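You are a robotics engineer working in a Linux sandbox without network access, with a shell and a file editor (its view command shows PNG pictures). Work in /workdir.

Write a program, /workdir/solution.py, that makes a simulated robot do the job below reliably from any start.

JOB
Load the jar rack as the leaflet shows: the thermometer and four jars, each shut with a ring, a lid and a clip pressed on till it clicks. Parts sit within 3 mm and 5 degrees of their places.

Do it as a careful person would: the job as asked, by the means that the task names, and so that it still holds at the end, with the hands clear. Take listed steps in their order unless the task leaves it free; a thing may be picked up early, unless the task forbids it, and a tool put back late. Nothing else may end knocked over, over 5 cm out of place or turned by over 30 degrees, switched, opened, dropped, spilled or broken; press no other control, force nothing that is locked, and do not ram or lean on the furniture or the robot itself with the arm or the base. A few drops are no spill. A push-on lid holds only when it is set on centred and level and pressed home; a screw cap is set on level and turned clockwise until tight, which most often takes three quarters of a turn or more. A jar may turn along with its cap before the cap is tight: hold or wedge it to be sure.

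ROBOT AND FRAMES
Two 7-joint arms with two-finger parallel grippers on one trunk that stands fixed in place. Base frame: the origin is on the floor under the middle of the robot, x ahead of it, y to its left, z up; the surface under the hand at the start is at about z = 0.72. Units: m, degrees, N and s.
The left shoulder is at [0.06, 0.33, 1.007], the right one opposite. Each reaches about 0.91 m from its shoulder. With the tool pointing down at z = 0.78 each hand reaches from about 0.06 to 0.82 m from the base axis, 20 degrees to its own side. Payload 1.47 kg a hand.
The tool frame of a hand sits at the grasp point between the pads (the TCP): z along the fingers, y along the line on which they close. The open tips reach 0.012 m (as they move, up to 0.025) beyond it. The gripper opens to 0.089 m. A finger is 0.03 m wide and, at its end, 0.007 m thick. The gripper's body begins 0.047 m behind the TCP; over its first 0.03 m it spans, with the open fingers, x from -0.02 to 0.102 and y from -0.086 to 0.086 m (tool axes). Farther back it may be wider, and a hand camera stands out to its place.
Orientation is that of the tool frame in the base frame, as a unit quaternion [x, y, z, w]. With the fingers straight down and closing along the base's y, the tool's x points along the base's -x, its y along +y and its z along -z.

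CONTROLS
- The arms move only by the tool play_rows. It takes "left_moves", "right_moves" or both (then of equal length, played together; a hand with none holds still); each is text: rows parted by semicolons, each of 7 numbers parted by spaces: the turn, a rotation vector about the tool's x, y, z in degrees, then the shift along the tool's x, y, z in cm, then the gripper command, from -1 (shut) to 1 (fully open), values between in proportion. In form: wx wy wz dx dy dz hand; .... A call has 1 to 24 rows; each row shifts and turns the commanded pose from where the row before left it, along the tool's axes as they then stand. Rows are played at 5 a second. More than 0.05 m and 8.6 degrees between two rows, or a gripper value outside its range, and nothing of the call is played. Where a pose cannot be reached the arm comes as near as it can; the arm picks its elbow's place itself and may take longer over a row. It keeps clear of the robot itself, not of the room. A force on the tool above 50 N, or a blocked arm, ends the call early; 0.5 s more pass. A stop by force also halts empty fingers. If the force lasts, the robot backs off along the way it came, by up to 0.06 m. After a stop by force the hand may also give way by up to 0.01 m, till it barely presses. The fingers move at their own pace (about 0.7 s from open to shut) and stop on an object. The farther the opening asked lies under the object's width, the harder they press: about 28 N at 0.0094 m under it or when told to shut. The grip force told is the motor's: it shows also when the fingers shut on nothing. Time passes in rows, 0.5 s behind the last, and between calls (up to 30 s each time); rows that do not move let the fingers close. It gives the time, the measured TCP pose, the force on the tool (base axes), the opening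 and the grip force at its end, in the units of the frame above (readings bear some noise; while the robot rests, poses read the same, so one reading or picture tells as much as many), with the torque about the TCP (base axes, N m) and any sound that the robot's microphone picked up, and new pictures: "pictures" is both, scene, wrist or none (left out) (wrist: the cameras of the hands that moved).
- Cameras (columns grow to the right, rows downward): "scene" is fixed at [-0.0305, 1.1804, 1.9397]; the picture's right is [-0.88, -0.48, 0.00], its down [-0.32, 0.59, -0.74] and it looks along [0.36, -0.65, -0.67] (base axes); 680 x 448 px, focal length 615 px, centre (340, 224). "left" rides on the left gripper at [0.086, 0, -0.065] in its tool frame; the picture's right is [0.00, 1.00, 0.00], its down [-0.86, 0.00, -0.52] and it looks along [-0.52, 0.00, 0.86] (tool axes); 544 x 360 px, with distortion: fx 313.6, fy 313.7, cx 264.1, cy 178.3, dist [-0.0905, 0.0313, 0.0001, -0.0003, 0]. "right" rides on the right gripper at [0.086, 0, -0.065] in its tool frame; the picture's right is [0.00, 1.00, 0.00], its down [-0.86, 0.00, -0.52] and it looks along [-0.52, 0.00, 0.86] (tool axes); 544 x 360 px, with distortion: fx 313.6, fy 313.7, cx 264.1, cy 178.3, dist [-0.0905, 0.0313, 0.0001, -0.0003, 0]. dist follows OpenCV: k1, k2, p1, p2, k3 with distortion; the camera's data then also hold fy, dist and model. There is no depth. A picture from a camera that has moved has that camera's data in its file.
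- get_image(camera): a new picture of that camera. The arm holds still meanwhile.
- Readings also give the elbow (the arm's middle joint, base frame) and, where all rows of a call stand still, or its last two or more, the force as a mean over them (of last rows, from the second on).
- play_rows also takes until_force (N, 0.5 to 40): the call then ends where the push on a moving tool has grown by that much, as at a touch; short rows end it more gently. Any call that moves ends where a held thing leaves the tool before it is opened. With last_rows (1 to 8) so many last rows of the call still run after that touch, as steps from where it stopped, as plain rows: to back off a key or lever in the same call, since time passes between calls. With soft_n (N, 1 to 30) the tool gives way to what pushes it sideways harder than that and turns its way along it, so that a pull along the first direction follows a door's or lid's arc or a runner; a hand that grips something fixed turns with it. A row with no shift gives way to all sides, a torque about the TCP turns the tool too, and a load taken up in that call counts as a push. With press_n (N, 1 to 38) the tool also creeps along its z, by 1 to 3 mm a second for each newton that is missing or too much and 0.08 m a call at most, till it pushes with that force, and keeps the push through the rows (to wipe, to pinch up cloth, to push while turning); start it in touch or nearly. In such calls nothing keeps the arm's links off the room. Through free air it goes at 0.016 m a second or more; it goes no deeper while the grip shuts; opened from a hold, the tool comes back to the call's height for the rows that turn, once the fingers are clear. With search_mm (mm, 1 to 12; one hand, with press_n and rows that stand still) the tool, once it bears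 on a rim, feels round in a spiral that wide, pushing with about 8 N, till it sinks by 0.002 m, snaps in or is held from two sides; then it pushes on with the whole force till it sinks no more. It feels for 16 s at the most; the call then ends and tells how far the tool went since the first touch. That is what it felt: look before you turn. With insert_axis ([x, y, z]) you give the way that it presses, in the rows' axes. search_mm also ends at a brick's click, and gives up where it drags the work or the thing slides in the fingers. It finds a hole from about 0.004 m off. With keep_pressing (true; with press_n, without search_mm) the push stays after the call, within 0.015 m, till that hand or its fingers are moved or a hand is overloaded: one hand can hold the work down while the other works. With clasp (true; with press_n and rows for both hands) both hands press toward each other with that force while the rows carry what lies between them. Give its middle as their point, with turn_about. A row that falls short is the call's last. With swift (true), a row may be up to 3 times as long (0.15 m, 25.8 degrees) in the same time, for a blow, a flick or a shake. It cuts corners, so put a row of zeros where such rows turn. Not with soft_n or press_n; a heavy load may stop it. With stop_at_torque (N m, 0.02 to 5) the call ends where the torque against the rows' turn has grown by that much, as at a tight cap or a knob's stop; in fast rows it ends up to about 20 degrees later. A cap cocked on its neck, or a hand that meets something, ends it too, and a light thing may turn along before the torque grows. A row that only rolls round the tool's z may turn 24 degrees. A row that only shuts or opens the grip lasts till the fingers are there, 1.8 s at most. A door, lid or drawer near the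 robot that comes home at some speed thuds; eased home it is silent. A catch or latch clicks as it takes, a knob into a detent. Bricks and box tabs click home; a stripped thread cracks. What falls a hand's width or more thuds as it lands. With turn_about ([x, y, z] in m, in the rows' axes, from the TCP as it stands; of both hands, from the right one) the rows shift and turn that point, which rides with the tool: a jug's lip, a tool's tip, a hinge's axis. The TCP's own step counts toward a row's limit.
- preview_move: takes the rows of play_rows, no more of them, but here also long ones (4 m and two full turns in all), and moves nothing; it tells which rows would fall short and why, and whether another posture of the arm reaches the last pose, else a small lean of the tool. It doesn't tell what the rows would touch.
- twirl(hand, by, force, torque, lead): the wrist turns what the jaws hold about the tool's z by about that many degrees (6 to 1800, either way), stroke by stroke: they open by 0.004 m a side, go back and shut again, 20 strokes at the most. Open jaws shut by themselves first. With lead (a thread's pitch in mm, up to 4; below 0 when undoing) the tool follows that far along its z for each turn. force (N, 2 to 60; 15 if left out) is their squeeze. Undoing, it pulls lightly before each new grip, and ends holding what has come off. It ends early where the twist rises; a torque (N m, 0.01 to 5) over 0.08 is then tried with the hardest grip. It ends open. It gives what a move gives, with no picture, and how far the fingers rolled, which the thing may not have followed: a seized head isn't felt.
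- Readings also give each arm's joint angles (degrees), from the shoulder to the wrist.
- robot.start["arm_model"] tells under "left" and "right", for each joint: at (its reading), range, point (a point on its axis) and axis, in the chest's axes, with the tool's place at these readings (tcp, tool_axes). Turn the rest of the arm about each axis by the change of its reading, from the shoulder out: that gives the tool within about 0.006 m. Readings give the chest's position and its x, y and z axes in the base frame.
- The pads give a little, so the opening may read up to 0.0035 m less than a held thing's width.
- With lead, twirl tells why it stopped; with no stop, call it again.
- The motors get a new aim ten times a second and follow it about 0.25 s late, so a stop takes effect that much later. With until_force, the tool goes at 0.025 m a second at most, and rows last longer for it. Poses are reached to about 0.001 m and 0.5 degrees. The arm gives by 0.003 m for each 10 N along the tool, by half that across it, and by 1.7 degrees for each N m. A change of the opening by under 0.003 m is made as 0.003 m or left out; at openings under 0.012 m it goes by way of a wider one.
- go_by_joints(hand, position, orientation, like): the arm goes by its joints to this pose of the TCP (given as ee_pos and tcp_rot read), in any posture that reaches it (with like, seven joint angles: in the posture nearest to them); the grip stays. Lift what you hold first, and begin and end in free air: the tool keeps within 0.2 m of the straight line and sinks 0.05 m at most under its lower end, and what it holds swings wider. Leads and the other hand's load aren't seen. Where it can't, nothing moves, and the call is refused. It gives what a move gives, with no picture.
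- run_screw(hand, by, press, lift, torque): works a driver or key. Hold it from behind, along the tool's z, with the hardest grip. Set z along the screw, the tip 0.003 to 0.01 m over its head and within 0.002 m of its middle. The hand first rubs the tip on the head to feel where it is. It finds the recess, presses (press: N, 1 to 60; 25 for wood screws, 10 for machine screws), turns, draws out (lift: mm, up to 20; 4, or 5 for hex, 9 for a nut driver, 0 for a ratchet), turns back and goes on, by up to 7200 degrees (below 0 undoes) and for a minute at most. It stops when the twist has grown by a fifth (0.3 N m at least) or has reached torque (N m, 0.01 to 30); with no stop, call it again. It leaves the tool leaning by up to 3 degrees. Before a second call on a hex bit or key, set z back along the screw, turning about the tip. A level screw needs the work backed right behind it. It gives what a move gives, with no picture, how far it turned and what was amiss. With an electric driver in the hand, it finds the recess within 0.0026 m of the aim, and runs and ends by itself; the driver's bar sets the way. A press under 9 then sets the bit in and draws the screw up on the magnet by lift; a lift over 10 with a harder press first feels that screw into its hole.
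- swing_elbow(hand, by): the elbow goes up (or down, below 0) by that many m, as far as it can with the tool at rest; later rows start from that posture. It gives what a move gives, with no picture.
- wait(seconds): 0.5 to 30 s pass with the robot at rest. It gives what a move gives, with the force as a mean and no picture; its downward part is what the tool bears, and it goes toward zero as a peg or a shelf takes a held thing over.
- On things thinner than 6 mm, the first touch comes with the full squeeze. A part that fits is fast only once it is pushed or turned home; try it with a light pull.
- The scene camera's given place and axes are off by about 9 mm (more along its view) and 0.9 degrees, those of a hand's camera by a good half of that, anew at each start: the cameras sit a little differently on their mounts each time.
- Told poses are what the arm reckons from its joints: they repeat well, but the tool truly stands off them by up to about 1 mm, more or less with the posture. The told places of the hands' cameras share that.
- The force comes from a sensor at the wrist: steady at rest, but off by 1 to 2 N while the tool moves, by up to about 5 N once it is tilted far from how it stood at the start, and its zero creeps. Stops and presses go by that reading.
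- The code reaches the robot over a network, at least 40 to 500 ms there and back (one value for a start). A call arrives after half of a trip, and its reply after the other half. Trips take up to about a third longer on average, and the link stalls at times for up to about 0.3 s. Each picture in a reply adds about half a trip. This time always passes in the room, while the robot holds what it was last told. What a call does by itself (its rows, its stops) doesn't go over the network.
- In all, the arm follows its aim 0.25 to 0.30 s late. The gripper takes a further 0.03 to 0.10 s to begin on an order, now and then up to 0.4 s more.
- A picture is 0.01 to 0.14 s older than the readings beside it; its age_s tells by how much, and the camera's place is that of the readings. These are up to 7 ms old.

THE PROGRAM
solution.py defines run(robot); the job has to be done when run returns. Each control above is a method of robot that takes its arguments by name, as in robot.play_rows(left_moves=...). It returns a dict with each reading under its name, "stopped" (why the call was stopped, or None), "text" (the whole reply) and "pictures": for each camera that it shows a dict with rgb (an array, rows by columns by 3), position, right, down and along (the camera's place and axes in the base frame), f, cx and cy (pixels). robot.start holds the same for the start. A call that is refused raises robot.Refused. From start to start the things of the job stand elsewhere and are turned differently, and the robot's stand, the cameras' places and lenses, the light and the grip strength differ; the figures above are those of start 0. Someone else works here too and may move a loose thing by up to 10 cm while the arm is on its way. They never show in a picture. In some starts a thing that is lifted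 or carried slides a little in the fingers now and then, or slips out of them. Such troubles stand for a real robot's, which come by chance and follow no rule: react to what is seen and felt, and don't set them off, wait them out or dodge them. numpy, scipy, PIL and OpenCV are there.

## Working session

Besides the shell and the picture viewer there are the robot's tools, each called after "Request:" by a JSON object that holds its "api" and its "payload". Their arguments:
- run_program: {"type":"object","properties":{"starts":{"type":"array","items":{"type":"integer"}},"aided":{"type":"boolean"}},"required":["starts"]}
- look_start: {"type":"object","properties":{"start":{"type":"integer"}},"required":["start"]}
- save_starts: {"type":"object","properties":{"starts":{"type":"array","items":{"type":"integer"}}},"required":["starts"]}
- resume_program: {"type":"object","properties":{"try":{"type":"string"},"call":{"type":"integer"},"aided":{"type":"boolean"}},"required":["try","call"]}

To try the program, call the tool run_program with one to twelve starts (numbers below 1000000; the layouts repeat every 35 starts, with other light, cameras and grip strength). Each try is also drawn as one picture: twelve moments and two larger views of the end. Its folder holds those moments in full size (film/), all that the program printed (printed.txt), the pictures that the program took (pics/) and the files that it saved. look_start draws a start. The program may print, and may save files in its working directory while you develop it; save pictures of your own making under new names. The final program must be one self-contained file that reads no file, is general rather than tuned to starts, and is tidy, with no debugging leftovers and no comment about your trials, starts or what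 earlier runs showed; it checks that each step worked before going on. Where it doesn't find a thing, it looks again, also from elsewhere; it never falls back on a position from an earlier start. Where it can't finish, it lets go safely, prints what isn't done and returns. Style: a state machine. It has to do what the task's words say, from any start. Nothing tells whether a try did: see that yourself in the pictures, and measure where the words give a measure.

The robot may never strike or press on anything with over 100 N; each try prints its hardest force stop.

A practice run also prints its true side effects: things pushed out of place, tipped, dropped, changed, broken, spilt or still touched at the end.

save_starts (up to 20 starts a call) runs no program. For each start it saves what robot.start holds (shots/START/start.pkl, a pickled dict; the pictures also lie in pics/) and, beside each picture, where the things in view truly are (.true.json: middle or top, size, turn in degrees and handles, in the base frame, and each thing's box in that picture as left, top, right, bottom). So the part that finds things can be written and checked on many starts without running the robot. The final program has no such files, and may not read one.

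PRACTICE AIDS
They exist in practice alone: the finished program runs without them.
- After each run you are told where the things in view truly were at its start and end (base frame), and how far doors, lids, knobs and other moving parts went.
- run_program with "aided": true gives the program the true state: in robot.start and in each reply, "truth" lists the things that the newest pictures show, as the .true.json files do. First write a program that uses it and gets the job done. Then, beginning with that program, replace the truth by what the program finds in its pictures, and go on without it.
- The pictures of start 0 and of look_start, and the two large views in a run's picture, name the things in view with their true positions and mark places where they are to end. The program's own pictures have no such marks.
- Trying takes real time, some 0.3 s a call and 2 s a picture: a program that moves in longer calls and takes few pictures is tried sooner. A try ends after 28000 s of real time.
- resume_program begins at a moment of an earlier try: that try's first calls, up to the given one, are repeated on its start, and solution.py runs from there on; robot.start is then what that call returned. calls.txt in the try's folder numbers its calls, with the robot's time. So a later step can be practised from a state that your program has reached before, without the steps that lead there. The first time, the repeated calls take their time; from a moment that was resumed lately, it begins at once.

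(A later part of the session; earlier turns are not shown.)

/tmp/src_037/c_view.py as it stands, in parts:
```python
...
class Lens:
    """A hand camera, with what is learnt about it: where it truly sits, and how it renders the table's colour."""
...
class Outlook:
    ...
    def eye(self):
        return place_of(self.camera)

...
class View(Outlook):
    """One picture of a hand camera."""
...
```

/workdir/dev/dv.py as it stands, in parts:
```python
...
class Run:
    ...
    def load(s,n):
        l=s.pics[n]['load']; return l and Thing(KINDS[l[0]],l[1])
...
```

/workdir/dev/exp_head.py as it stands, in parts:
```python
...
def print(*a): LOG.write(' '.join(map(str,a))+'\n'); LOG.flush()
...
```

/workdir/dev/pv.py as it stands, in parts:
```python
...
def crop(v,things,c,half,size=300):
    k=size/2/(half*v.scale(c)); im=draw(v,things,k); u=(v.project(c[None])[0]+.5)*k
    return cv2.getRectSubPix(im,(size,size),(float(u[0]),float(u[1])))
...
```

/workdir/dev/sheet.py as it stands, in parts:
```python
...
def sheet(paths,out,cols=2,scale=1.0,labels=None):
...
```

Request:
{"api": "run_program", "payload": {"starts": [141,142,143,145,146,147,148,149,151,152,157,164], "aided": false}}

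```text
start 141: the program ran to its end; ended at 1011 s after 459 calls; force stops 0; side effects: none; picture: runs/037_start141/film.png
truly, at the start (base frame, m): jar rack middle [0.603, 0.063, 0.751], turned -7.0 degrees; cherry jar middle [0.622, 0.415, 0.769], turned -90.0 degrees; rubber sealing ring middle [0.537, 0.425, 0.74], turned -90.0 degrees; glass jar lid middle [0.575, -0.123, 0.737], turned -89.0 degrees; cherry jar middle [0.622, 0.33, 0.769], turned -90.0 degrees; rubber sealing ring middle [0.537, 0.362, 0.74], turned -90.0 degrees; glass jar lid middle [0.502, -0.185, 0.737], turned -62.0 degrees; cherry jar middle [0.732, 0.453, 0.769], turned -142.0 degrees; rubber sealing ring middle [0.537, 0.299, 0.74], turned -90.0 degrees; glass jar lid middle [0.735, -0.119, 0.737], turned 106.0 degrees; cherry jar middle [0.815, 0.329, 0.746], turned -76.0 degrees; rubber sealing ring middle [0.537, 0.236, 0.74], turned -90.0 degrees; glass jar lid middle [0.766, -0.264, 0.734], turned -8.0 degrees; preserving thermometer middle [0.692, 0.24, 0.798], turned -90.0 degrees; spring clip middle [0.489, -0.27, 0.733], turned -36.0 degrees; spring clip middle [0.6, -0.295, 0.753], turned -89.0 degrees
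truly, at the end (base frame, m): jar rack middle [0.603, 0.063, 0.751], turned -7.0 degrees; cherry jar middle [0.642, 0.015, 0.769], turned 132.0 degrees; rubber sealing ring middle [0.567, 0.111, 0.8], turned 131.0 degrees; glass jar lid middle [0.652, 0.101, 0.81], turned -66.0 degrees; cherry jar middle [0.566, 0.111, 0.769], turned -15.0 degrees; rubber sealing ring middle [0.651, 0.101, 0.8], turned 146.0 degrees; glass jar lid middle [0.567, 0.111, 0.81], turned -33.0 degrees; cherry jar middle [0.651, 0.101, 0.769], turned -176.0 degrees; rubber sealing ring middle [0.557, 0.026, 0.8], turned -32.0 degrees; glass jar lid middle [0.641, 0.016, 0.81], turned 99.0 degrees; cherry jar middle [0.556, 0.026, 0.769], turned 58.0 degrees; rubber sealing ring middle [0.642, 0.015, 0.8], turned 141.0 degrees; glass jar lid middle [0.556, 0.027, 0.81], turned -91.0 degrees; preserving thermometer middle [0.602, 0.063, 0.798], turned -176.0 degrees; spring clip middle [0.651, 0.101, 0.81], turned 83.0 degrees; spring clip middle [0.566, 0.111, 0.81], turned 84.0 degrees
Trouble: the clip does not lie as it should.
The rack is loaded.

start 142: the program ran to its end; ended at 1171 s after 524 calls; force stops 0; side effects: none; picture: runs/037_start142/film.png
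truly, at the start (base frame, m): jar rack middle [0.645, -0.053, 0.751], turned 95.0 degrees; cherry jar middle [0.622, 0.315, 0.769], turned -90.0 degrees; rubber sealing ring middle [0.537, 0.325, 0.74], turned -90.0 degrees; glass jar lid middle [0.546, -0.216, 0.737], turned 169.0 degrees; cherry jar middle [0.627, 0.147, 0.769], turned 95.0 degrees; rubber sealing ring middle [0.537, 0.262, 0.74], turned -90.0 degrees; glass jar lid middle [0.503, -0.3, 0.737], turned -88.0 degrees; cherry jar middle [0.703, 0.346, 0.769], turned 131.0 degrees; rubber sealing ring middle [0.537, 0.199, 0.74], turned -90.0 degrees; glass jar lid middle [0.711, -0.214, 0.737], turned 78.0 degrees; cherry jar middle [0.707, 0.23, 0.769], turned -90.0 degrees; rubber sealing ring middle [0.537, 0.136, 0.74], turned -90.0 degrees; glass jar lid middle [0.751, -0.432, 0.735], turned 172.0 degrees; preserving thermometer middle [0.692, 0.14, 0.798], turned -90.0 degrees; spring clip middle [0.486, -0.401, 0.733], turned -122.0 degrees; spring clip middle [0.658, -0.461, 0.73], turned -10.0 degrees
truly, at the end (base frame, m): jar rack middle [0.645, -0.053, 0.751], turned 95.0 degrees; cherry jar middle [0.599, -0.014, 0.769], turned 50.0 degrees; glass jar lid middle [0.692, -0.092, 0.81], turned 122.0 degrees; cherry jar middle [0.683, -0.005, 0.769], turned 88.0 degrees; rubber sealing ring middle [0.601, -0.014, 0.8], turned -128.0 degrees; glass jar lid middle [0.6, -0.014, 0.81], turned 36.0 degrees; cherry jar middle [0.692, -0.092, 0.769], turned 95.0 degrees; glass jar lid middle [0.682, -0.005, 0.81], turned 84.0 degrees; cherry jar middle [0.607, -0.1, 0.769], turned -114.0 degrees; rubber sealing ring middle [0.683, -0.005, 0.8], turned -113.0 degrees; glass jar lid middle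 [0.607, -0.1, 0.81], turned 100.0 degrees; preserving thermometer middle [0.644, -0.053, 0.798], turned -115.0 degrees; spring clip middle [0.607, -0.1, 0.81], turned 96.0 degrees; spring clip middle [0.599, -0.014, 0.81], turned 94.0 degrees; spring clip middle [0.683, -0.005, 0.81], turned 94.0 degrees; spring clip middle [0.692, -0.092, 0.81], turned 95.0 degrees
Trouble: the clip does not lie as it should.
Trouble: the clip does not lie as it should.
The rack is loaded.

start 143: the program ran to its end; ended at 1108 s after 515 calls; force stops 0; side effects: none; picture: runs/037_start143/film.png
truly, at the start (base frame, m): jar rack middle [0.699, 0.001, 0.751], turned -89.0 degrees; cherry jar middle [0.672, 0.365, 0.769], turned -90.0 degrees; rubber sealing ring middle [0.587, 0.375, 0.74], turned -90.0 degrees; glass jar lid middle [0.606, -0.16, 0.737], turned 134.0 degrees; cherry jar middle [0.672, 0.28, 0.769], turned -90.0 degrees; rubber sealing ring middle [0.587, 0.312, 0.74], turned -90.0 degrees; glass jar lid middle [0.609, -0.274, 0.737], turned -27.0 degrees; cherry jar middle [0.757, 0.365, 0.769], turned -90.0 degrees; rubber sealing ring middle [0.587, 0.249, 0.74], turned -90.0 degrees; glass jar lid middle [0.768, -0.166, 0.737], turned 100.0 degrees; cherry jar middle [0.757, 0.28, 0.769], turned -90.0 degrees; rubber sealing ring middle [0.587, 0.186, 0.74], turned -90.0 degrees; glass jar lid middle [0.808, -0.372, 0.735], turned 129.0 degrees; preserving thermometer middle [0.742, 0.19, 0.798], turned -90.0 degrees; spring clip middle [0.515, -0.354, 0.726], turned 65.0 degrees; spring clip middle [0.705, -0.226, 0.735], turned -92.0 degrees
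truly, at the end (base frame, m): jar rack middle [0.699, 0.001, 0.751], turned -89.0 degrees; cherry jar middle [0.657, -0.043, 0.769], turned -117.0 degrees; rubber sealing ring middle [0.657, -0.042, 0.8], turned -10.0 degrees; glass jar lid middle [0.74, 0.046, 0.81], turned 154.0 degrees; rubber sealing ring middle [0.74, 0.046, 0.8], turned 111.0 degrees; glass jar lid middle [0.657, -0.043, 0.81], turned 8.0 degrees; cherry jar middle [0.741, 0.045, 0.769], turned -121.0 degrees; rubber sealing ring middle [0.656, 0.045, 0.8], turned -27.0 degrees; glass jar lid middle [0.742, -0.04, 0.81], turned 101.0 degrees; cherry jar middle [0.656, 0.045, 0.769], turned -107.0 degrees; glass jar lid middle [0.656, 0.045, 0.81], turned -168.0 degrees; preserving thermometer middle [0.699, 0.001, 0.798], turned -105.0 degrees; spring clip middle [0.657, -0.043, 0.81], turned 89.0 degrees; spring clip middle [0.742, -0.041, 0.81], turned 90.0 degrees; spring clip middle [0.656, 0.045, 0.81], turned 89.0 degrees; spring clip middle [0.741, 0.045, 0.81], turned -91.0 degrees
Trouble: the ring slipped out of the fingers.
Trouble: the clip did not click.
The rack is loaded.

start 145: the program ran to its end; ended at 2055 s after 792 calls; force stops 0; side effects: none; picture: runs/037_start145/film.png
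truly, at the start (base frame, m): jar rack middle [0.684, 0.005, 0.751], turned -81.0 degrees; cherry jar middle [0.683, 0.357, 0.769], turned -91.0 degrees; rubber sealing ring middle [0.598, 0.369, 0.74], turned -91.0 degrees; glass jar lid middle [0.669, -0.161, 0.737], turned -99.0 degrees; cherry jar middle [0.681, 0.238, 0.769], turned 122.0 degrees; rubber sealing ring middle [0.597, 0.306, 0.74], turned -91.0 degrees; glass jar lid middle [0.595, -0.268, 0.737], turned -94.0 degrees; cherry jar middle [0.768, 0.355, 0.769], turned -91.0 degrees; rubber sealing ring middle [0.595, 0.243, 0.74], turned -91.0 degrees; glass jar lid middle [0.756, -0.172, 0.737], turned 34.0 degrees; cherry jar middle [0.766, 0.27, 0.769], turned -91.0 degrees; rubber sealing ring middle [0.593, 0.18, 0.74], turned -91.0 degrees; glass jar lid middle [0.81, -0.296, 0.735], turned 79.0 degrees; preserving thermometer middle [0.749, 0.18, 0.798], turned -91.0 degrees; spring clip middle [0.523, -0.335, 0.731], turned -174.0 degrees; spring clip middle [0.591, -0.426, 0.726], turned 8.0 degrees
truly, at the end (base frame, m): jar rack middle [0.684, 0.004, 0.751], turned -81.0 degrees; cherry jar middle [0.636, 0.04, 0.769], turned 56.0 degrees; rubber sealing ring middle [0.72, 0.055, 0.8], turned 16.0 degrees; glass jar lid middle [0.734, -0.032, 0.81], turned -88.0 degrees; cherry jar middle [0.72, 0.054, 0.769], turned 116.0 degrees; rubber sealing ring middle [0.636, 0.039, 0.8], turned -37.0 degrees; glass jar lid middle [0.637, 0.04, 0.81], turned -166.0 degrees; cherry jar middle [0.734, -0.032, 0.769], turned -113.0 degrees; glass jar lid middle [0.719, 0.054, 0.81], turned 65.0 degrees; cherry jar middle [0.648, -0.044, 0.769], turned -145.0 degrees; rubber sealing ring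 middle [0.733, -0.031, 0.8], turned -113.0 degrees; glass jar lid middle [0.648, -0.044, 0.81], turned -166.0 degrees; preserving thermometer middle [0.749, 0.18, 0.798], turned -91.0 degrees; spring clip middle [0.648, -0.044, 0.81], turned 99.0 degrees; spring clip middle [0.734, -0.032, 0.81], turned 102.0 degrees; spring clip middle [0.639, 0.041, 0.81], turned -80.0 degrees
Trouble: the lid slipped out of the fingers.
Trouble: the clip slipped out of the fingers.
Trouble: the clip did not click.
Trouble: the clip did not click.
Trouble: the clip did not click.
Trouble: the clip did not click.
Trouble: the clip did not click.
Trouble: the clip did not click.
Not done: clip, thermometer.

start 146: the program ran to its end; ended at 946 s after 436 calls; force stops 0; side effects: none; picture: runs/037_start146/film.png
truly, at the start (base frame, m): jar rack middle [0.629, 0.068, 0.751], turned -84.0 degrees; cherry jar middle [0.607, 0.45, 0.769], turned -171.0 degrees; rubber sealing ring middle [0.537, 0.425, 0.74], turned -90.0 degrees; glass jar lid middle [0.577, -0.122, 0.737], turned -90.0 degrees; cherry jar middle [0.682, 0.324, 0.769], turned 110.0 degrees; rubber sealing ring middle [0.537, 0.362, 0.74], turned -90.0 degrees; glass jar lid middle [0.562, -0.205, 0.737], turned -84.0 degrees; cherry jar middle [0.707, 0.415, 0.769], turned -90.0 degrees; rubber sealing ring middle [0.537, 0.299, 0.74], turned -90.0 degrees; glass jar lid middle [0.705, -0.12, 0.737], turned -107.0 degrees; cherry jar middle [0.62, 0.247, 0.769], turned 179.0 degrees; rubber sealing ring middle [0.537, 0.236, 0.74], turned -90.0 degrees; glass jar lid middle [0.73, -0.204, 0.737], turned -126.0 degrees; preserving thermometer middle [0.692, 0.24, 0.798], turned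 -90.0 degrees; spring clip middle [0.463, -0.235, 0.731], turned -1.0 degrees; spring clip middle [0.598, -0.295, 0.753], turned -90.0 degrees
truly, at the end (base frame, m): jar rack middle [0.629, 0.068, 0.751], turned -84.0 degrees; cherry jar middle [0.583, 0.107, 0.769], turned 11.0 degrees; glass jar lid middle [0.677, 0.03, 0.81], turned -66.0 degrees; cherry jar middle [0.668, 0.115, 0.769], turned -61.0 degrees; glass jar lid middle [0.582, 0.107, 0.81], turned 7.0 degrees; cherry jar middle [0.591, 0.021, 0.769], turned 83.0 degrees; rubber sealing ring middle [0.677, 0.03, 0.8], turned 131.0 degrees; glass jar lid middle [0.668, 0.115, 0.81], turned -87.0 degrees; cherry jar middle [0.677, 0.03, 0.769], turned 161.0 degrees; rubber sealing ring middle [0.583, 0.107, 0.8], turned -69.0 degrees; glass jar lid middle [0.592, 0.022, 0.81], turned -17.0 degrees; preserving thermometer middle [0.628, 0.068, 0.798], turned 104.0 degrees; spring clip middle [0.668, 0.115, 0.81], turned 96.0 degrees; spring clip middle [0.677, 0.03, 0.81], turned 96.0 degrees; spring clip middle [0.591, 0.021, 0.81], turned 96.0 degrees; spring clip middle [0.583, 0.107, 0.81], turned 96.0 degrees
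The rack is loaded.

start 147: the program ran to its end; ended at 1260 s after 501 calls; force stops 0; side effects: none; picture: runs/037_start147/film.png
truly, at the start (base frame, m): jar rack middle [0.748, -0.057, 0.751], turned -87.0 degrees; cherry jar middle [0.682, -0.451, 0.769], turned 44.0 degrees; rubber sealing ring middle [0.763, -0.425, 0.74], turned 90.0 degrees; glass jar lid middle [0.723, 0.122, 0.737], turned 90.0 degrees; cherry jar middle [0.683, -0.288, 0.769], turned -45.0 degrees; rubber sealing ring middle [0.763, -0.362, 0.74], turned 90.0 degrees; glass jar lid middle [0.723, 0.207, 0.737], turned 90.0 degrees; cherry jar middle [0.593, -0.415, 0.769], turned 90.0 degrees; rubber sealing ring middle [0.763, -0.299, 0.74], turned 90.0 degrees; glass jar lid middle [0.633, 0.122, 0.737], turned 90.0 degrees; cherry jar middle [0.554, -0.332, 0.769], turned 113.0 degrees; rubber sealing ring middle [0.763, -0.236, 0.74], turned 90.0 degrees; glass jar lid middle [0.542, 0.269, 0.736], turned 3.0 degrees; preserving thermometer middle [0.608, -0.24, 0.798], turned 90.0 degrees; spring clip middle [0.819, 0.28, 0.732], turned -90.0 degrees; spring clip middle [0.653, 0.202, 0.735], turned 77.0 degrees
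truly, at the end (base frame, m): jar rack middle [0.749, -0.057, 0.751], turned -87.0 degrees; cherry jar middle [0.704, -0.017, 0.769], turned 94.0 degrees; rubber sealing ring middle [0.794, -0.097, 0.8], turned 160.0 degrees; glass jar lid middle [0.704, -0.017, 0.81], turned 75.0 degrees; cherry jar middle [0.795, -0.097, 0.769], turned -25.0 degrees; rubber sealing ring middle [0.704, -0.017, 0.8], turned 109.0 degrees; glass jar lid middle [0.71, -0.103, 0.81], turned 157.0 degrees; cherry jar middle [0.79, -0.012, 0.769], turned -9.0 degrees; rubber sealing ring middle [0.71, -0.103, 0.8], turned 163.0 degrees; glass jar lid middle [0.791, -0.013, 0.81], turned -29.0 degrees; cherry jar middle [0.709, -0.102, 0.769], turned -22.0 degrees; rubber sealing ring middle [0.791, -0.013, 0.8], turned 69.0 degrees; glass jar lid middle [0.796, -0.097, 0.81], turned 6.0 degrees; preserving thermometer middle [0.748, -0.057, 0.798], turned 97.0 degrees; spring clip middle [0.79, -0.012, 0.81], turned 93.0 degrees; spring clip middle [0.709, -0.102, 0.81], turned 94.0 degrees
Trouble: the jar slipped out of the fingers.
Trouble: the ring slipped out of the fingers.
Trouble: the clip does not lie as it should.
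The rack is loaded.

start 148: the program ran to its end; ended at 1177 s after 524 calls; force stops 0; side effects: none; picture: runs/037_start148/film.png
truly, at the start (base frame, m): jar rack middle [0.645, 0.074, 0.751], turned -94.0 degrees; cherry jar middle [0.633, 0.439, 0.769], turned -173.0 degrees; rubber sealing ring middle [0.537, 0.425, 0.74], turned -90.0 degrees; glass jar lid middle [0.577, -0.122, 0.737], turned -90.0 degrees; cherry jar middle [0.626, 0.298, 0.769], turned -136.0 degrees; rubber sealing ring middle [0.537, 0.362, 0.74], turned -90.0 degrees; glass jar lid middle [0.577, -0.207, 0.737], turned -90.0 degrees; cherry jar middle [0.722, 0.437, 0.769], turned -36.0 degrees; rubber sealing ring middle [0.537, 0.299, 0.74], turned -90.0 degrees; glass jar lid middle [0.667, -0.122, 0.737], turned -90.0 degrees; cherry jar middle [0.812, 0.319, 0.745], turned -79.0 degrees; rubber sealing ring middle [0.537, 0.236, 0.74], turned -90.0 degrees; glass jar lid middle [0.658, -0.198, 0.737], turned 5.0 degrees; preserving thermometer middle [0.692, 0.24, 0.798], turned -90.0 degrees; spring clip middle [0.481, -0.29, 0.731], turned -41.0 degrees; spring clip middle [0.764, -0.158, 0.741], turned -178.0 degrees
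truly, at the end (base frame, m): jar rack middle [0.645, 0.074, 0.751], turned -94.0 degrees; cherry jar middle [0.692, 0.115, 0.769], turned -157.0 degrees; glass jar lid middle [0.686, 0.028, 0.81], turned -64.0 degrees; cherry jar middle [0.605, 0.12, 0.769], turned 91.0 degrees; rubber sealing ring middle [0.691, 0.114, 0.8], turned -62.0 degrees; glass jar lid middle [0.606, 0.121, 0.81], turned -63.0 degrees; cherry jar middle [0.686, 0.028, 0.769], turned -64.0 degrees; rubber sealing ring middle [0.606, 0.121, 0.8], turned -63.0 degrees; glass jar lid middle [0.692, 0.115, 0.81], turned -78.0 degrees; cherry jar middle [0.6, 0.035, 0.769], turned 84.0 degrees; rubber sealing ring middle [0.6, 0.035, 0.8], turned -78.0 degrees; glass jar lid middle [0.6, 0.035, 0.81], turned 17.0 degrees; preserving thermometer middle [0.645, 0.074, 0.798], turned 147.0 degrees; spring clip middle [0.692, 0.115, 0.81], turned 86.0 degrees; spring clip middle [0.6, 0.035, 0.81], turned -92.0 degrees; spring clip middle [0.605, 0.12, 0.81], turned 86.0 degrees
The rack is loaded.

start 149: the program ran to its end; ended at 1157 s after 518 calls; force stops 0; side effects: none; picture: runs/037_start149/film.png
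truly, at the start (base frame, m): jar rack middle [0.581, 0.067, 0.751], turned -179.0 degrees; cherry jar middle [0.657, 0.412, 0.769], turned 45.0 degrees; rubber sealing ring middle [0.545, 0.429, 0.74], turned -90.0 degrees; glass jar lid middle [0.577, -0.122, 0.737], turned -90.0 degrees; cherry jar middle [0.631, 0.334, 0.769], turned -90.0 degrees; rubber sealing ring middle [0.546, 0.366, 0.74], turned -90.0 degrees; glass jar lid middle [0.541, -0.2, 0.737], turned -135.0 degrees; cherry jar middle [0.757, 0.411, 0.769], turned -23.0 degrees; rubber sealing ring middle [0.546, 0.303, 0.74], turned -90.0 degrees; glass jar lid middle [0.667, -0.122, 0.737], turned -90.0 degrees; cherry jar middle [0.731, 0.305, 0.769], turned 30.0 degrees; rubber sealing ring middle [0.546, 0.24, 0.74], turned -90.0 degrees; glass jar lid middle [0.667, -0.207, 0.737], turned -90.0 degrees; preserving thermometer middle [0.701, 0.244, 0.798], turned -90.0 degrees; spring clip middle [0.457, -0.313, 0.726], turned 118.0 degrees; spring clip middle [0.749, -0.237, 0.735], turned -60.0 degrees
truly, at the end (base frame, m): jar rack middle [0.581, 0.067, 0.751], turned -179.0 degrees; cherry jar middle [0.624, 0.111, 0.769], turned 170.0 degrees; rubber sealing ring middle [0.625, 0.112, 0.8], turned 19.0 degrees; glass jar lid middle [0.625, 0.112, 0.81], turned 76.0 degrees; cherry jar middle [0.625, 0.025, 0.769], turned 34.0 degrees; glass jar lid middle [0.537, 0.109, 0.81], turned 147.0 degrees; cherry jar middle [0.538, 0.109, 0.769], turned -56.0 degrees; rubber sealing ring middle [0.537, 0.109, 0.8], turned 19.0 degrees; glass jar lid middle [0.539, 0.023, 0.81], turned -101.0 degrees; cherry jar middle [0.54, 0.023, 0.769], turned 179.0 degrees; rubber sealing ring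 middle [0.625, 0.025, 0.8], turned 28.0 degrees; glass jar lid middle [0.624, 0.024, 0.81], turned -101.0 degrees; preserving thermometer middle [0.581, 0.067, 0.798], turned 18.0 degrees; spring clip middle [0.625, 0.025, 0.81], turned 92.0 degrees; spring clip middle [0.624, 0.111, 0.81], turned 91.0 degrees; spring clip middle [0.54, 0.023, 0.81], turned 92.0 degrees
Trouble: the fingers did not close on the jar.
Trouble: the ring slipped out of the fingers.
The rack is loaded.

start 151: the program ran to its end; ended at 1015 s after 460 calls; force stops 0; side effects: none; picture: runs/037_start151/film.png
truly, at the start (base frame, m): jar rack middle [0.603, 0.127, 0.751], turned -88.0 degrees; cherry jar middle [0.667, 0.497, 0.769], turned -48.0 degrees; rubber sealing ring middle [0.587, 0.475, 0.74], turned -90.0 degrees; glass jar lid middle [0.627, -0.072, 0.737], turned -90.0 degrees; cherry jar middle [0.672, 0.38, 0.769], turned -90.0 degrees; rubber sealing ring middle [0.587, 0.412, 0.74], turned -90.0 degrees; glass jar lid middle [0.538, -0.2, 0.736], turned -9.0 degrees; cherry jar middle [0.87, 0.465, 0.745], turned 112.0 degrees; rubber sealing ring middle [0.587, 0.349, 0.74], turned -90.0 degrees; glass jar lid middle [0.717, -0.072, 0.737], turned -90.0 degrees; cherry jar middle [0.801, 0.371, 0.769], turned -110.0 degrees; rubber sealing ring middle [0.587, 0.286, 0.74], turned -90.0 degrees; glass jar lid middle [0.717, -0.157, 0.737], turned -90.0 degrees; preserving thermometer middle [0.742, 0.29, 0.798], turned -90.0 degrees; spring clip middle [0.548, -0.119, 0.735], turned -170.0 degrees; spring clip middle [0.785, -0.136, 0.735], turned -90.0 degrees
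truly, at the end (base frame, m): jar rack middle [0.603, 0.127, 0.751], turned -88.0 degrees; cherry jar middle [0.648, 0.086, 0.769], turned 135.0 degrees; rubber sealing ring middle [0.562, 0.084, 0.8], turned 96.0 degrees; glass jar lid middle [0.563, 0.083, 0.81], turned 76.0 degrees; cherry jar middle [0.562, 0.083, 0.769], turned 108.0 degrees; glass jar lid middle [0.647, 0.086, 0.81], turned 144.0 degrees; cherry jar middle [0.646, 0.172, 0.769], turned 52.0 degrees; rubber sealing ring middle [0.559, 0.168, 0.8], turned 101.0 degrees; glass jar lid middle [0.644, 0.172, 0.81], turned -44.0 degrees; cherry jar middle [0.559, 0.168, 0.769], turned 1.0 degrees; rubber sealing ring middle [0.645, 0.173, 0.8], turned 106.0 degrees; glass jar lid middle [0.559, 0.168, 0.81], turned -49.0 degrees; preserving thermometer middle [0.603, 0.128, 0.798], turned -102.0 degrees; spring clip middle [0.562, 0.083, 0.81], turned 92.0 degrees; spring clip middle [0.648, 0.086, 0.81], turned 92.0 degrees; spring clip middle [0.559, 0.168, 0.81], turned 92.0 degrees
The rack is loaded.

start 152: the program ran to its end; ended at 1067 s after 475 calls; force stops 0; side effects: none; picture: runs/037_start152/film.png
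truly, at the start (base frame, m): jar rack middle [0.617, 0.003, 0.751], turned -83.0 degrees; cherry jar middle [0.624, 0.345, 0.769], turned 32.0 degrees; rubber sealing ring middle [0.537, 0.375, 0.74], turned -90.0 degrees; glass jar lid middle [0.577, -0.172, 0.737], turned -90.0 degrees; cherry jar middle [0.628, 0.231, 0.769], turned 94.0 degrees; rubber sealing ring middle [0.537, 0.312, 0.74], turned -90.0 degrees; glass jar lid middle [0.539, -0.278, 0.737], turned 87.0 degrees; cherry jar middle [0.728, 0.366, 0.769], turned -148.0 degrees; rubber sealing ring middle [0.537, 0.249, 0.74], turned -90.0 degrees; glass jar lid middle [0.683, -0.169, 0.737], turned 133.0 degrees; cherry jar middle [0.815, 0.255, 0.746], turned -99.0 degrees; rubber sealing ring middle [0.537, 0.186, 0.74], turned -90.0 degrees; glass jar lid middle [0.633, -0.26, 0.737], turned 170.0 degrees; preserving thermometer middle [0.692, 0.19, 0.798], turned -90.0 degrees; spring clip middle [0.485, -0.319, 0.733], turned -95.0 degrees; spring clip middle [0.598, -0.345, 0.753], turned -90.0 degrees
truly, at the end (base frame, m): jar rack middle [0.617, 0.003, 0.751], turned -83.0 degrees; cherry jar middle [0.58, -0.045, 0.769], turned 62.0 degrees; rubber sealing ring middle [0.57, 0.04, 0.8], turned -12.0 degrees; glass jar lid middle [0.654, 0.049, 0.81], turned -71.0 degrees; cherry jar middle [0.666, -0.035, 0.769], turned 70.0 degrees; rubber sealing ring middle [0.58, -0.045, 0.8], turned 1.0 degrees; glass jar lid middle [0.57, 0.041, 0.81], turned -139.0 degrees; cherry jar middle [0.655, 0.05, 0.769], turned -121.0 degrees; rubber sealing ring middle [0.655, 0.05, 0.8], turned -21.0 degrees; glass jar lid middle [0.666, -0.036, 0.81], turned -18.0 degrees; cherry jar middle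 [0.57, 0.04, 0.769], turned -152.0 degrees; rubber sealing ring middle [0.666, -0.035, 0.8], turned -92.0 degrees; glass jar lid middle [0.58, -0.045, 0.81], turned 73.0 degrees; preserving thermometer middle [0.617, 0.003, 0.798], turned -54.0 degrees; spring clip middle [0.57, 0.04, 0.81], turned 98.0 degrees; spring clip middle [0.666, -0.035, 0.81], turned -82.0 degrees
Trouble: the jar slipped out of the fingers.
The rack is loaded.

start 157: the program ran to its end; ended at 1059 s after 502 calls; force stops 0; side effects: none; picture: runs/037_start157/film.png
truly, at the start (base frame, m): jar rack middle [0.661, 0.127, 0.751], turned -93.0 degrees; cherry jar middle [0.672, 0.465, 0.769], turned -90.0 degrees; rubber sealing ring middle [0.587, 0.475, 0.74], turned -90.0 degrees; glass jar lid middle [0.627, -0.072, 0.737], turned -90.0 degrees; cherry jar middle [0.72, 0.374, 0.769], turned 82.0 degrees; rubber sealing ring middle [0.587, 0.412, 0.74], turned -90.0 degrees; glass jar lid middle [0.545, -0.182, 0.737], turned 104.0 degrees; cherry jar middle [0.757, 0.465, 0.769], turned -90.0 degrees; rubber sealing ring middle [0.587, 0.349, 0.74], turned -90.0 degrees; glass jar lid middle [0.717, -0.072, 0.737], turned -90.0 degrees; cherry jar middle [0.869, 0.402, 0.745], turned 113.0 degrees; rubber sealing ring middle [0.587, 0.286, 0.74], turned -90.0 degrees; glass jar lid middle [0.803, -0.296, 0.733], turned -11.0 degrees; preserving thermometer middle [0.742, 0.29, 0.798], turned -90.0 degrees; spring clip middle [0.6, -0.245, 0.753], turned -90.0 degrees; spring clip middle [0.647, -0.144, 0.735], turned 76.0 degrees
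truly, at the end (base frame, m): jar rack middle [0.661, 0.127, 0.751], turned -93.0 degrees; cherry jar middle [0.621, 0.172, 0.769], turned -57.0 degrees; rubber sealing ring middle [0.621, 0.172, 0.8], turned -43.0 degrees; glass jar lid middle [0.62, 0.171, 0.81], turned -61.0 degrees; cherry jar middle [0.707, 0.168, 0.769], turned -137.0 degrees; rubber sealing ring middle [0.616, 0.086, 0.8], turned -50.0 degrees; glass jar lid middle [0.701, 0.081, 0.81], turned 134.0 degrees; cherry jar middle [0.701, 0.081, 0.769], turned -120.0 degrees; rubber sealing ring middle [0.702, 0.082, 0.8], turned 27.0 degrees; glass jar lid middle [0.616, 0.086, 0.81], turned -73.0 degrees; cherry jar middle [0.617, 0.086, 0.769], turned -116.0 degrees; glass jar lid middle [0.707, 0.168, 0.81], turned 61.0 degrees; preserving thermometer middle [0.661, 0.126, 0.798], turned -101.0 degrees; spring clip middle [0.701, 0.081, 0.81], turned 87.0 degrees; spring clip middle [0.621, 0.172, 0.81], turned 88.0 degrees; spring clip middle [0.707, 0.168, 0.81], turned -92.0 degrees
Trouble: the ring slipped out of the fingers.
The rack is loaded.

start 164: the program ran to its end; ended at 2067 s after 892 calls; force stops 0; side effects: none; picture: runs/037_start164/film.png
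truly, at the start (base frame, m): jar rack middle [0.697, -0.064, 0.751], turned 94.0 degrees; cherry jar middle [0.671, -0.418, 0.769], turned 90.0 degrees; rubber sealing ring middle [0.756, -0.428, 0.74], turned 90.0 degrees; glass jar lid middle [0.723, 0.122, 0.737], turned 90.0 degrees; cherry jar middle [0.661, -0.315, 0.769], turned 18.0 degrees; rubber sealing ring middle [0.756, -0.365, 0.74], turned 90.0 degrees; glass jar lid middle [0.723, 0.207, 0.737], turned 90.0 degrees; cherry jar middle [0.578, -0.447, 0.769], turned 159.0 degrees; rubber sealing ring middle [0.756, -0.302, 0.74], turned 90.0 degrees; glass jar lid middle [0.584, 0.114, 0.737], turned 55.0 degrees; cherry jar middle [0.545, -0.354, 0.769], turned -46.0 degrees; rubber sealing ring middle [0.756, -0.239, 0.74], turned 90.0 degrees; glass jar lid middle [0.542, 0.201, 0.736], turned 7.0 degrees; preserving thermometer middle [0.601, -0.243, 0.798], turned 90.0 degrees; spring clip middle [0.789, 0.248, 0.735], turned -144.0 degrees; spring clip middle [0.765, 0.359, 0.732], turned -82.0 degrees
truly, at the end (base frame, m): jar rack middle [0.697, -0.064, 0.751], turned 95.0 degrees; cherry jar middle [0.658, -0.11, 0.769], turned 129.0 degrees; rubber sealing ring middle [0.659, -0.11, 0.8], turned -125.0 degrees; glass jar lid middle [0.651, -0.025, 0.81], turned 64.0 degrees; cherry jar middle [0.737, -0.019, 0.769], turned -97.0 degrees; rubber sealing ring middle [0.65, -0.025, 0.8], turned 176.0 degrees; glass jar lid middle [0.745, -0.104, 0.81], turned -2.0 degrees; cherry jar middle [0.744, -0.103, 0.769], turned -172.0 degrees; rubber sealing ring middle [0.744, -0.103, 0.8], turned 34.0 degrees; glass jar lid middle [0.737, -0.019, 0.81], turned 15.0 degrees; cherry jar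 middle [0.651, -0.025, 0.769], turned 0.0 degrees; rubber sealing ring middle [0.738, -0.018, 0.8], turned 67.0 degrees; glass jar lid middle [0.658, -0.109, 0.81], turned 132.0 degrees; preserving thermometer middle [0.601, -0.243, 0.798], turned 90.0 degrees; spring clip middle [0.658, -0.11, 0.81], turned 95.0 degrees; spring clip middle [0.753, -0.103, 0.81], turned 94.0 degrees
Trouble: the jar is not where it was.
Trouble: the clip did not click.
Trouble: the clip did not click.
Trouble: the clip did not click.
Trouble: the clip did not click.
Trouble: the clip did not click.
Trouble: the clip did not click.
Trouble: the clip did not click.
Trouble: the clip did not click.
Not done: clip, thermometer.
```

```bash
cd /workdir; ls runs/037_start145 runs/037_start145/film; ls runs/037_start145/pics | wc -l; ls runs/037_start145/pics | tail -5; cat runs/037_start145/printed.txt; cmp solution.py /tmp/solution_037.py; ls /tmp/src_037
```

```text
runs/037_start145:
calls.txt
film
film.png
pics
printed.txt
solution.py

runs/037_start145/film:
00_0s.png
01_38s.png
02_135s.png
03_201s.png
04_293s.png
05_460s.png
06_652s.png
07_1014s.png
08_1201s.png
09_1449s.png
10_1838s.png
11_2055s.png
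360
827_right.png
829_right.json
829_right.png
833_left.json
833_left.png
Trouble: the lid slipped out of the fingers.
Trouble: the clip slipped out of the fingers.
Trouble: the clip did not click.
Trouble: the clip did not click.
Trouble: the clip did not click.
Trouble: the clip did not click.
Trouble: the clip did not click.
Trouble: the clip did not click.
Not done: clip, thermometer.
a_base.py
b_arm.py
c_view.py
d_kinds.py
e_find.py
f_plan.py
g_job.py
```

View /workdir/runs/037_start145/film.png

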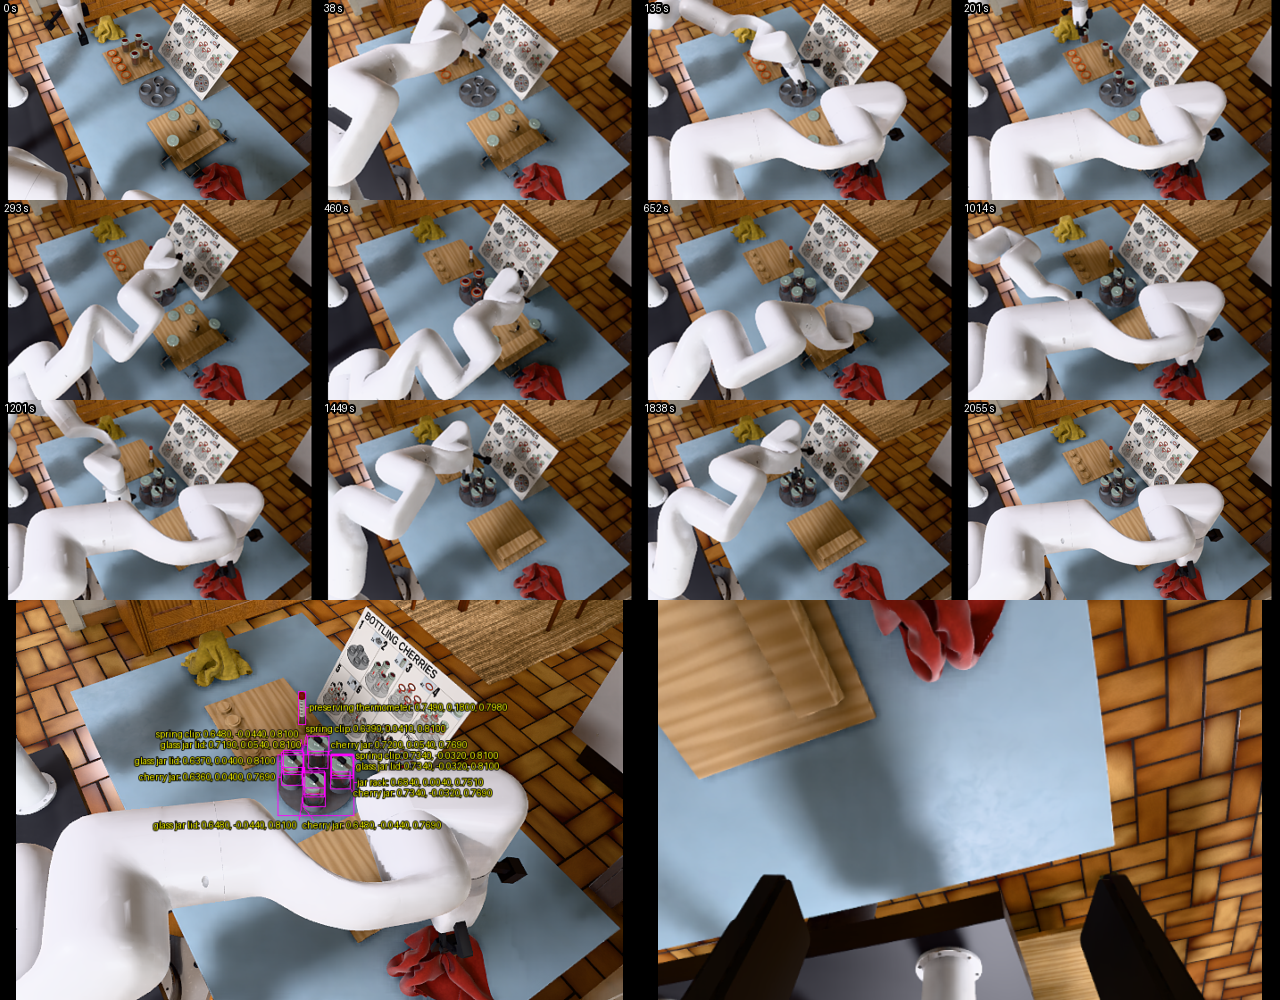

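View /workdir/runs/037_start164/film.png

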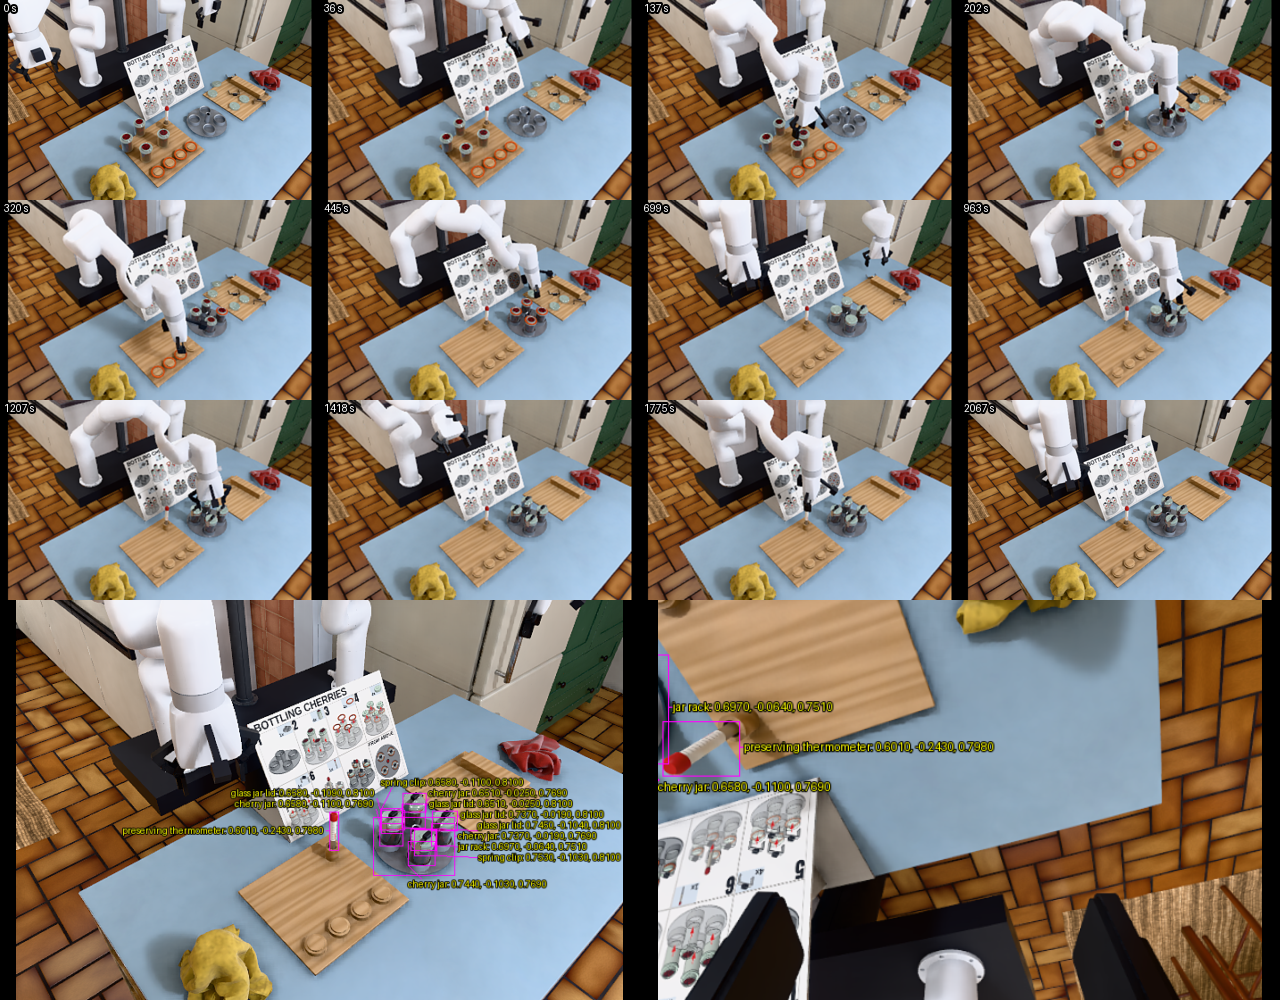

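```bash
cd /workdir; cat runs/037_start145/pics/829_right.json | head -c 900; echo; python - <<'E'
import json,glob,numpy as np
from scipy.spatial.transform import Rotation
M=np.eye(4); M[:3,:3]=Rotation.from_matrix(np.array([[0,1,0],[-0.8552,0,-0.5183],[-0.5183,0,0.8552]]).T).as_matrix(); M[:3,3]=[0.086,0,-0.065]
for s,t0 in ((145,880),(164,780)):
    calls=[l.split() for l in open(f'runs/037_start{s}/calls.txt') if l[0].isdigit()]
    imgs=[(int(c[0]),float(c[1])) for c in calls if c[3]=='get_image']
    fs=sorted(f for f in glob.glob(f'runs/037_start{s}/pics/*.json') if '/000_' not in f)
    print(s,len(imgs),len(fs))
    out=[]
    for (n,t),f in zip(imgs,fs):
        if t<t0: continue
        d=json.load(open(f)); C=np.eye(4); C[:3,:3]=np.c_[d['right'],d['down'],d['along']]; C[:3,3]=d['position']; T=C@np.linalg.inv(M)
        out.append('#%d t%d %s (%d %d %d) L%d'%(n,t,f.split('/')[-1][:5],*(1000*T[:3,3]),np.degrees(np.arccos(-T[2,2]))))
    for i in range(0,len(out),4): print(' | '.join(out[i:i+4]))
E
```

```text
{"position": [0.6424, 0.1388, 0.9828], "right": [0.5473, -0.7224, 0.4227], "down": [-0.8369, -0.4768, 0.2689], "along": [0.0072, -0.501, -0.8655], "f": 313.6, "cx": 264.1, "cy": 178.3, "fy": 313.7, "dist": [-0.0905, 0.0313, 0.0001, -0.0003, 0], "model": "radial", "age_s": 0.109}
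145 177 177<stdin>:13: RuntimeWarning: invalid value encountered in arccos
Traceback (most recent call last):
  File "<stdin>", line 13, in <module>
ValueError: cannot convert float NaN to integer
```

```bash
cd /workdir; cat > dev/clean.py <<'E'
# pictures of a run of the clean build: call number, time, file, tool pose
import json,glob,numpy as np
from scipy.spatial.transform import Rotation
M=np.eye(4); M[:3,:3]=Rotation.from_matrix(np.array([[0,1,0],[-0.8552,0,-0.5183],[-0.5183,0,0.8552]]).T).as_matrix(); M[:3,3]=[0.086,0,-0.065]
def shots(run):
    calls=[l.split() for l in open(f'/workdir/runs/{run}/calls.txt') if l[0].isdigit()]
    imgs=[(int(c[0]),float(c[1])) for c in calls if c[3]=='get_image']
    fs=sorted((f for f in glob.glob(f'/workdir/runs/{run}/pics/*.json') if '/000_' not in f),key=lambda f:int(f.split('/')[-1].split('_')[0]))
    for (n,t),f in zip(imgs,fs):
        d=json.load(open(f)); C=np.eye(4); C[:3,:3]=np.c_[d['right'],d['down'],d['along']]; C[:3,3]=d['position']
        yield n,t,f,d,C@np.linalg.inv(M)
if __name__=='__main__':
    import sys
    out=['#%d t%d %s (%d %d %d) L%d'%(n,t,f.split('/')[-1][:5],*(1000*T[:3,3]),np.degrees(np.arccos(np.clip(-T[2,2],-1,1)))) for n,t,f,d,T in shots(sys.argv[1]) if float(sys.argv[2])<t<float(sys.argv[3])]
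    for i in range(0,len(out),4): print(' | '.join(out[i:i+4]))
E
python dev/clean.py 037_start145 640 1650; echo; python dev/clean.py 037_start164 640 1500
```

```text
#286 t655 326_r (817 -384 817) L30 | #297 t674 337_r (683 -331 895) L1 | #299 t678 339_r (717 -194 875) L42 | #301 t687 342_r (745 -344 838) L13
#303 t690 344_r (750 -281 832) L27 | #305 t721 346_r (731 -274 827) L0 | #312 t737 354_r (477 -112 818) L0 | #319 t749 361_r (476 -111 818) L0
#321 t755 363_r (477 -121 815) L60 | #329 t775 372_r (704 48 887) L30 | #331 t777 374_r (701 49 886) L34 | #345 t800 388_r (699 50 879) L34
#349 t812 393_l (720 50 929) L19 | #365 t861 410_r (594 -422 817) L0 | #372 t876 417_r (497 18 818) L0 | #379 t887 424_r (496 19 819) L0
#382 t899 427_l (492 14 814) L60 | #391 t919 437_l (715 -32 886) L29 | #403 t939 449_l (714 -34 885) L29 | #407 t967 454_r (522 -320 824) L1
#414 t983 461_r (485 6 819) L9 | #421 t995 468_r (481 5 822) L9 | #425 t1007 472_l (487 11 815) L60 | #434 t1028 482_l (613 33 886) L29
#445 t1046 493_l (618 36 882) L29 | #447 t1048 495_l (636 40 925) L0 | #464 t1078 513_l (636 42 916) L9 | #471 t1091 520_l (618 -42 916) L9
#490 t1119 539_l (647 -42 916) L10 | #493 t1144 543_r (762 -296 825) L9 | #501 t1162 551_r (494 -9 815) L10 | #508 t1174 558_r (492 -9 815) L10
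#511 t1185 561_l (486 -12 814) L59 | #520 t1206 571_l (613 36 887) L29 | #533 t1226 584_l (617 36 883) L30 | #535 t1229 586_l (637 39 925) L0
#553 t1277 605_l (406 368 1113) L16 | #556 t1283 608_l (370 61 1111) L20 | #558 t1286 610_l (477 296 1102) L46 | #560 t1289 612_l (680 295 1104) L25
#562 t1292 614_l (603 50 1097) L37 | #565 t1299 617_r (404 -415 1112) L17 | #568 t1304 620_r (371 -107 1107) L19 | #570 t1307 622_r (476 -344 1101) L47
#572 t1310 624_r (679 -345 1105) L27 | #574 t1313 626_r (605 -99 1093) L38 | #576 t1346 629_r (649 13 911) L13 | #578 t1350 631_r (623 57 910) L13
#581 t1383 634_l (382 440 1112) L22 | #583 t1386 636_l (346 132 1106) L23 | #585 t1389 638_l (453 369 1104) L50 | #587 t1392 640_l (657 366 1104) L31
#589 t1395 642_l (580 121 1094) L42 | #592 t1402 645_r (379 -344 1107) L20 | #594 t1406 647_r (348 -36 1105) L24 | #596 t1409 649_r (452 -273 1100) L49
#598 t1412 651_r (656 -273 1100) L29 | #600 t1415 653_r (581 -28 1096) L41 | #602 t1448 656_r (635 11 911) L13 | #604 t1452 658_r (608 68 904) L28
#607 t1486 661_l (356 321 1107) L23 | #609 t1490 663_l (321 13 1106) L28 | #611 t1493 665_l (429 248 1102) L52 | #613 t1496 667_l (632 247 1099) L32
#615 t1499 669_l (555 1 1098) L44 | #618 t1506 672_r (355 -464 1107) L27 | #621 t1511 675_r (322 -155 1101) L27 | #624 t1516 678_r (426 -394 1103) L54
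#626 t1519 680_r (631 -393 1101) L36 | #628 t1523 682_r (557 -147 1091) L47 | #630 t1556 685_r (615 45 910) L13 | #632 t1560 687_r (651 -6 904) L27
#636 t1579 691_l (637 39 927) L0 | #655 t1630 710_l (430 392 1114) L13 | #657 t1634 712_l (395 84 1112) L16 | #659 t1637 714_l (501 321 1101) L43
#661 t1640 717_l (704 320 1105) L22 | #663 t1643 719_l (627 74 1096) L34

#309 t645 349_l (459 252 818) L0 | #312 t651 352_l (455 243 815) L60 | #320 t667 361_l (718 -21 887) L30 | #332 t684 373_l (719 -19 887) L29
#334 t698 376_l (556 326 824) L0 | #341 t711 383_l (451 237 815) L0 | #348 t722 390_l (450 236 816) L0 | #352 t732 394_l (457 246 817) L49
#359 t746 402_l (723 -109 891) L39 | #374 t768 417_l (726 -105 880) L40 | #378 t780 422_r (751 -99 929) L20 | #396 t807 440_r (743 -103 896) L20
#403 t819 447_r (645 -24 895) L20 | #416 t838 461_r (644 -24 893) L20 | #419 t854 464_l (789 246 825) L19 | #426 t867 472_l (462 263 816) L19
#433 t878 479_l (465 262 817) L19 | #436 t885 482_l (469 270 817) L50 | #443 t900 489_l (725 -106 890) L39 | #457 t920 504_l (729 -105 883) L39
#461 t932 508_r (750 -98 929) L20 | #479 t960 526_r (744 -103 896) L20 | #486 t971 534_r (651 -108 895) L20 | #498 t988 546_r (651 -109 895) L20
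#501 t1003 549_l (751 361 823) L12 | #508 t1017 557_l (469 275 818) L0 | #515 t1028 564_l (470 274 819) L0 | #517 t1041 566_l (471 273 815) L49
#525 t1056 574_l (727 -106 894) L39 | #540 t1078 590_l (728 -105 883) L40 | #544 t1090 594_r (750 -98 928) L20 | #561 t1122 611_r (625 -232 900) L13
#563 t1125 613_r (568 -222 896) L10 | #567 t1143 618_l (407 368 1115) L15 | #569 t1147 620_l (372 60 1113) L20 | #571 t1150 622_l (479 296 1104) L45
#573 t1152 624_l (682 295 1105) L24 | #575 t1155 626_l (606 50 1099) L36 | #578 t1162 629_r (405 -413 1112) L17 | #580 t1165 631_r (370 -105 1108) L19
#582 t1168 633_r (477 -342 1102) L47 | #584 t1170 635_r (680 -341 1103) L26 | #586 t1173 637_r (605 -96 1094) L38 | #588 t1206 640_r (743 -127 912) L13
#590 t1210 642_r (715 -71 905) L27 | #593 t1223 645_l (641 340 897) L1 | #595 t1226 647_l (576 253 881) L17 | #597 t1233 649_l (713 405 849) L13
#599 t1237 651_l (739 449 849) L13 | #601 t1243 653_l (775 413 887) L27 | #603 t1246 655_l (753 285 894) L12 | #605 t1253 657_l (758 211 894) L13
#607 t1257 659_l (805 323 887) L27 | #609 t1263 661_l (601 250 897) L1 | #611 t1267 663_l (535 163 881) L17 | #613 t1274 666_l (709 89 888) L27
#615 t1277 668_l (775 203 888) L27 | #617 t1285 670_l (644 148 895) L13 | #619 t1289 672_l (548 92 896) L13 | #621 t1297 674_l (768 433 888) L27
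#624 t1304 677_l (745 511 894) L13 | #627 t1313 680_l (680 556 824) L53 | #629 t1316 682_l (608 547 922) L42 | #631 t1323 684_l (795 568 818) L53
#633 t1326 686_l (807 546 800) L64 | #635 t1333 688_l (607 511 895) L13 | #637 t1337 690_l (495 511 895) L13 | #639 t1344 693_l (678 579 815) L49
#641 t1346 695_l (652 568 801) L59 | #644 t1368 698_r (615 -247 901) L1 | #646 t1372 700_r (583 -220 899) L13 | #649 t1391 703_l (384 439 1114) L22
#652 t1396 706_l (348 131 1109) L22 | #654 t1399 708_l (455 368 1106) L50 | #656 t1402 710_l (659 366 1105) L31 | #658 t1405 712_l (583 120 1095) L42
#661 t1411 715_r (380 -342 1107) L19 | #663 t1414 717_r (346 -33 1105) L24 | #665 t1417 720_r (453 -269 1100) L49 | #667 t1420 722_r (656 -270 1099) L28
#669 t1423 724_r (581 -24 1094) L40 | #671 t1456 726_r (743 -128 911) L13 | #673 t1459 728_r (715 -70 904) L27 | #675 t1468 730_r (750 -97 926) L20
```

```bash
cd /workdir; dev/r <<'E'
from clean import shots
def tile(run,ns,c,half=.05):
    ims=[]
    for n,t,f,d,T in shots(run):
        if n in ns:
            rgb=cv2.imread(f[:-5]+'.png')[...,::-1].copy(); pic=dict(d,rgb=rgb); v=View(pic,Lens(pic),.0889); v.rgb=rgb
            im=crop(v,[],np.array(c),half,400); cv2.putText(im,'#%d'%n,(5,18),0,.6,(0,255,255),2); ims.append(im)
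    return ims
sheet(tile('037_start164',(359,374,378,396,443,457,461,479,525,540,544,588),(.744,-.103,.81)),'/workdir/out/a.png',4)
sheet(tile('037_start145',(434,445,447,464,520,533,535,576,578,604,632,636),(.636,.04,.81)),'/workdir/out/b.png',4)
E
```

```text
(no output)
```

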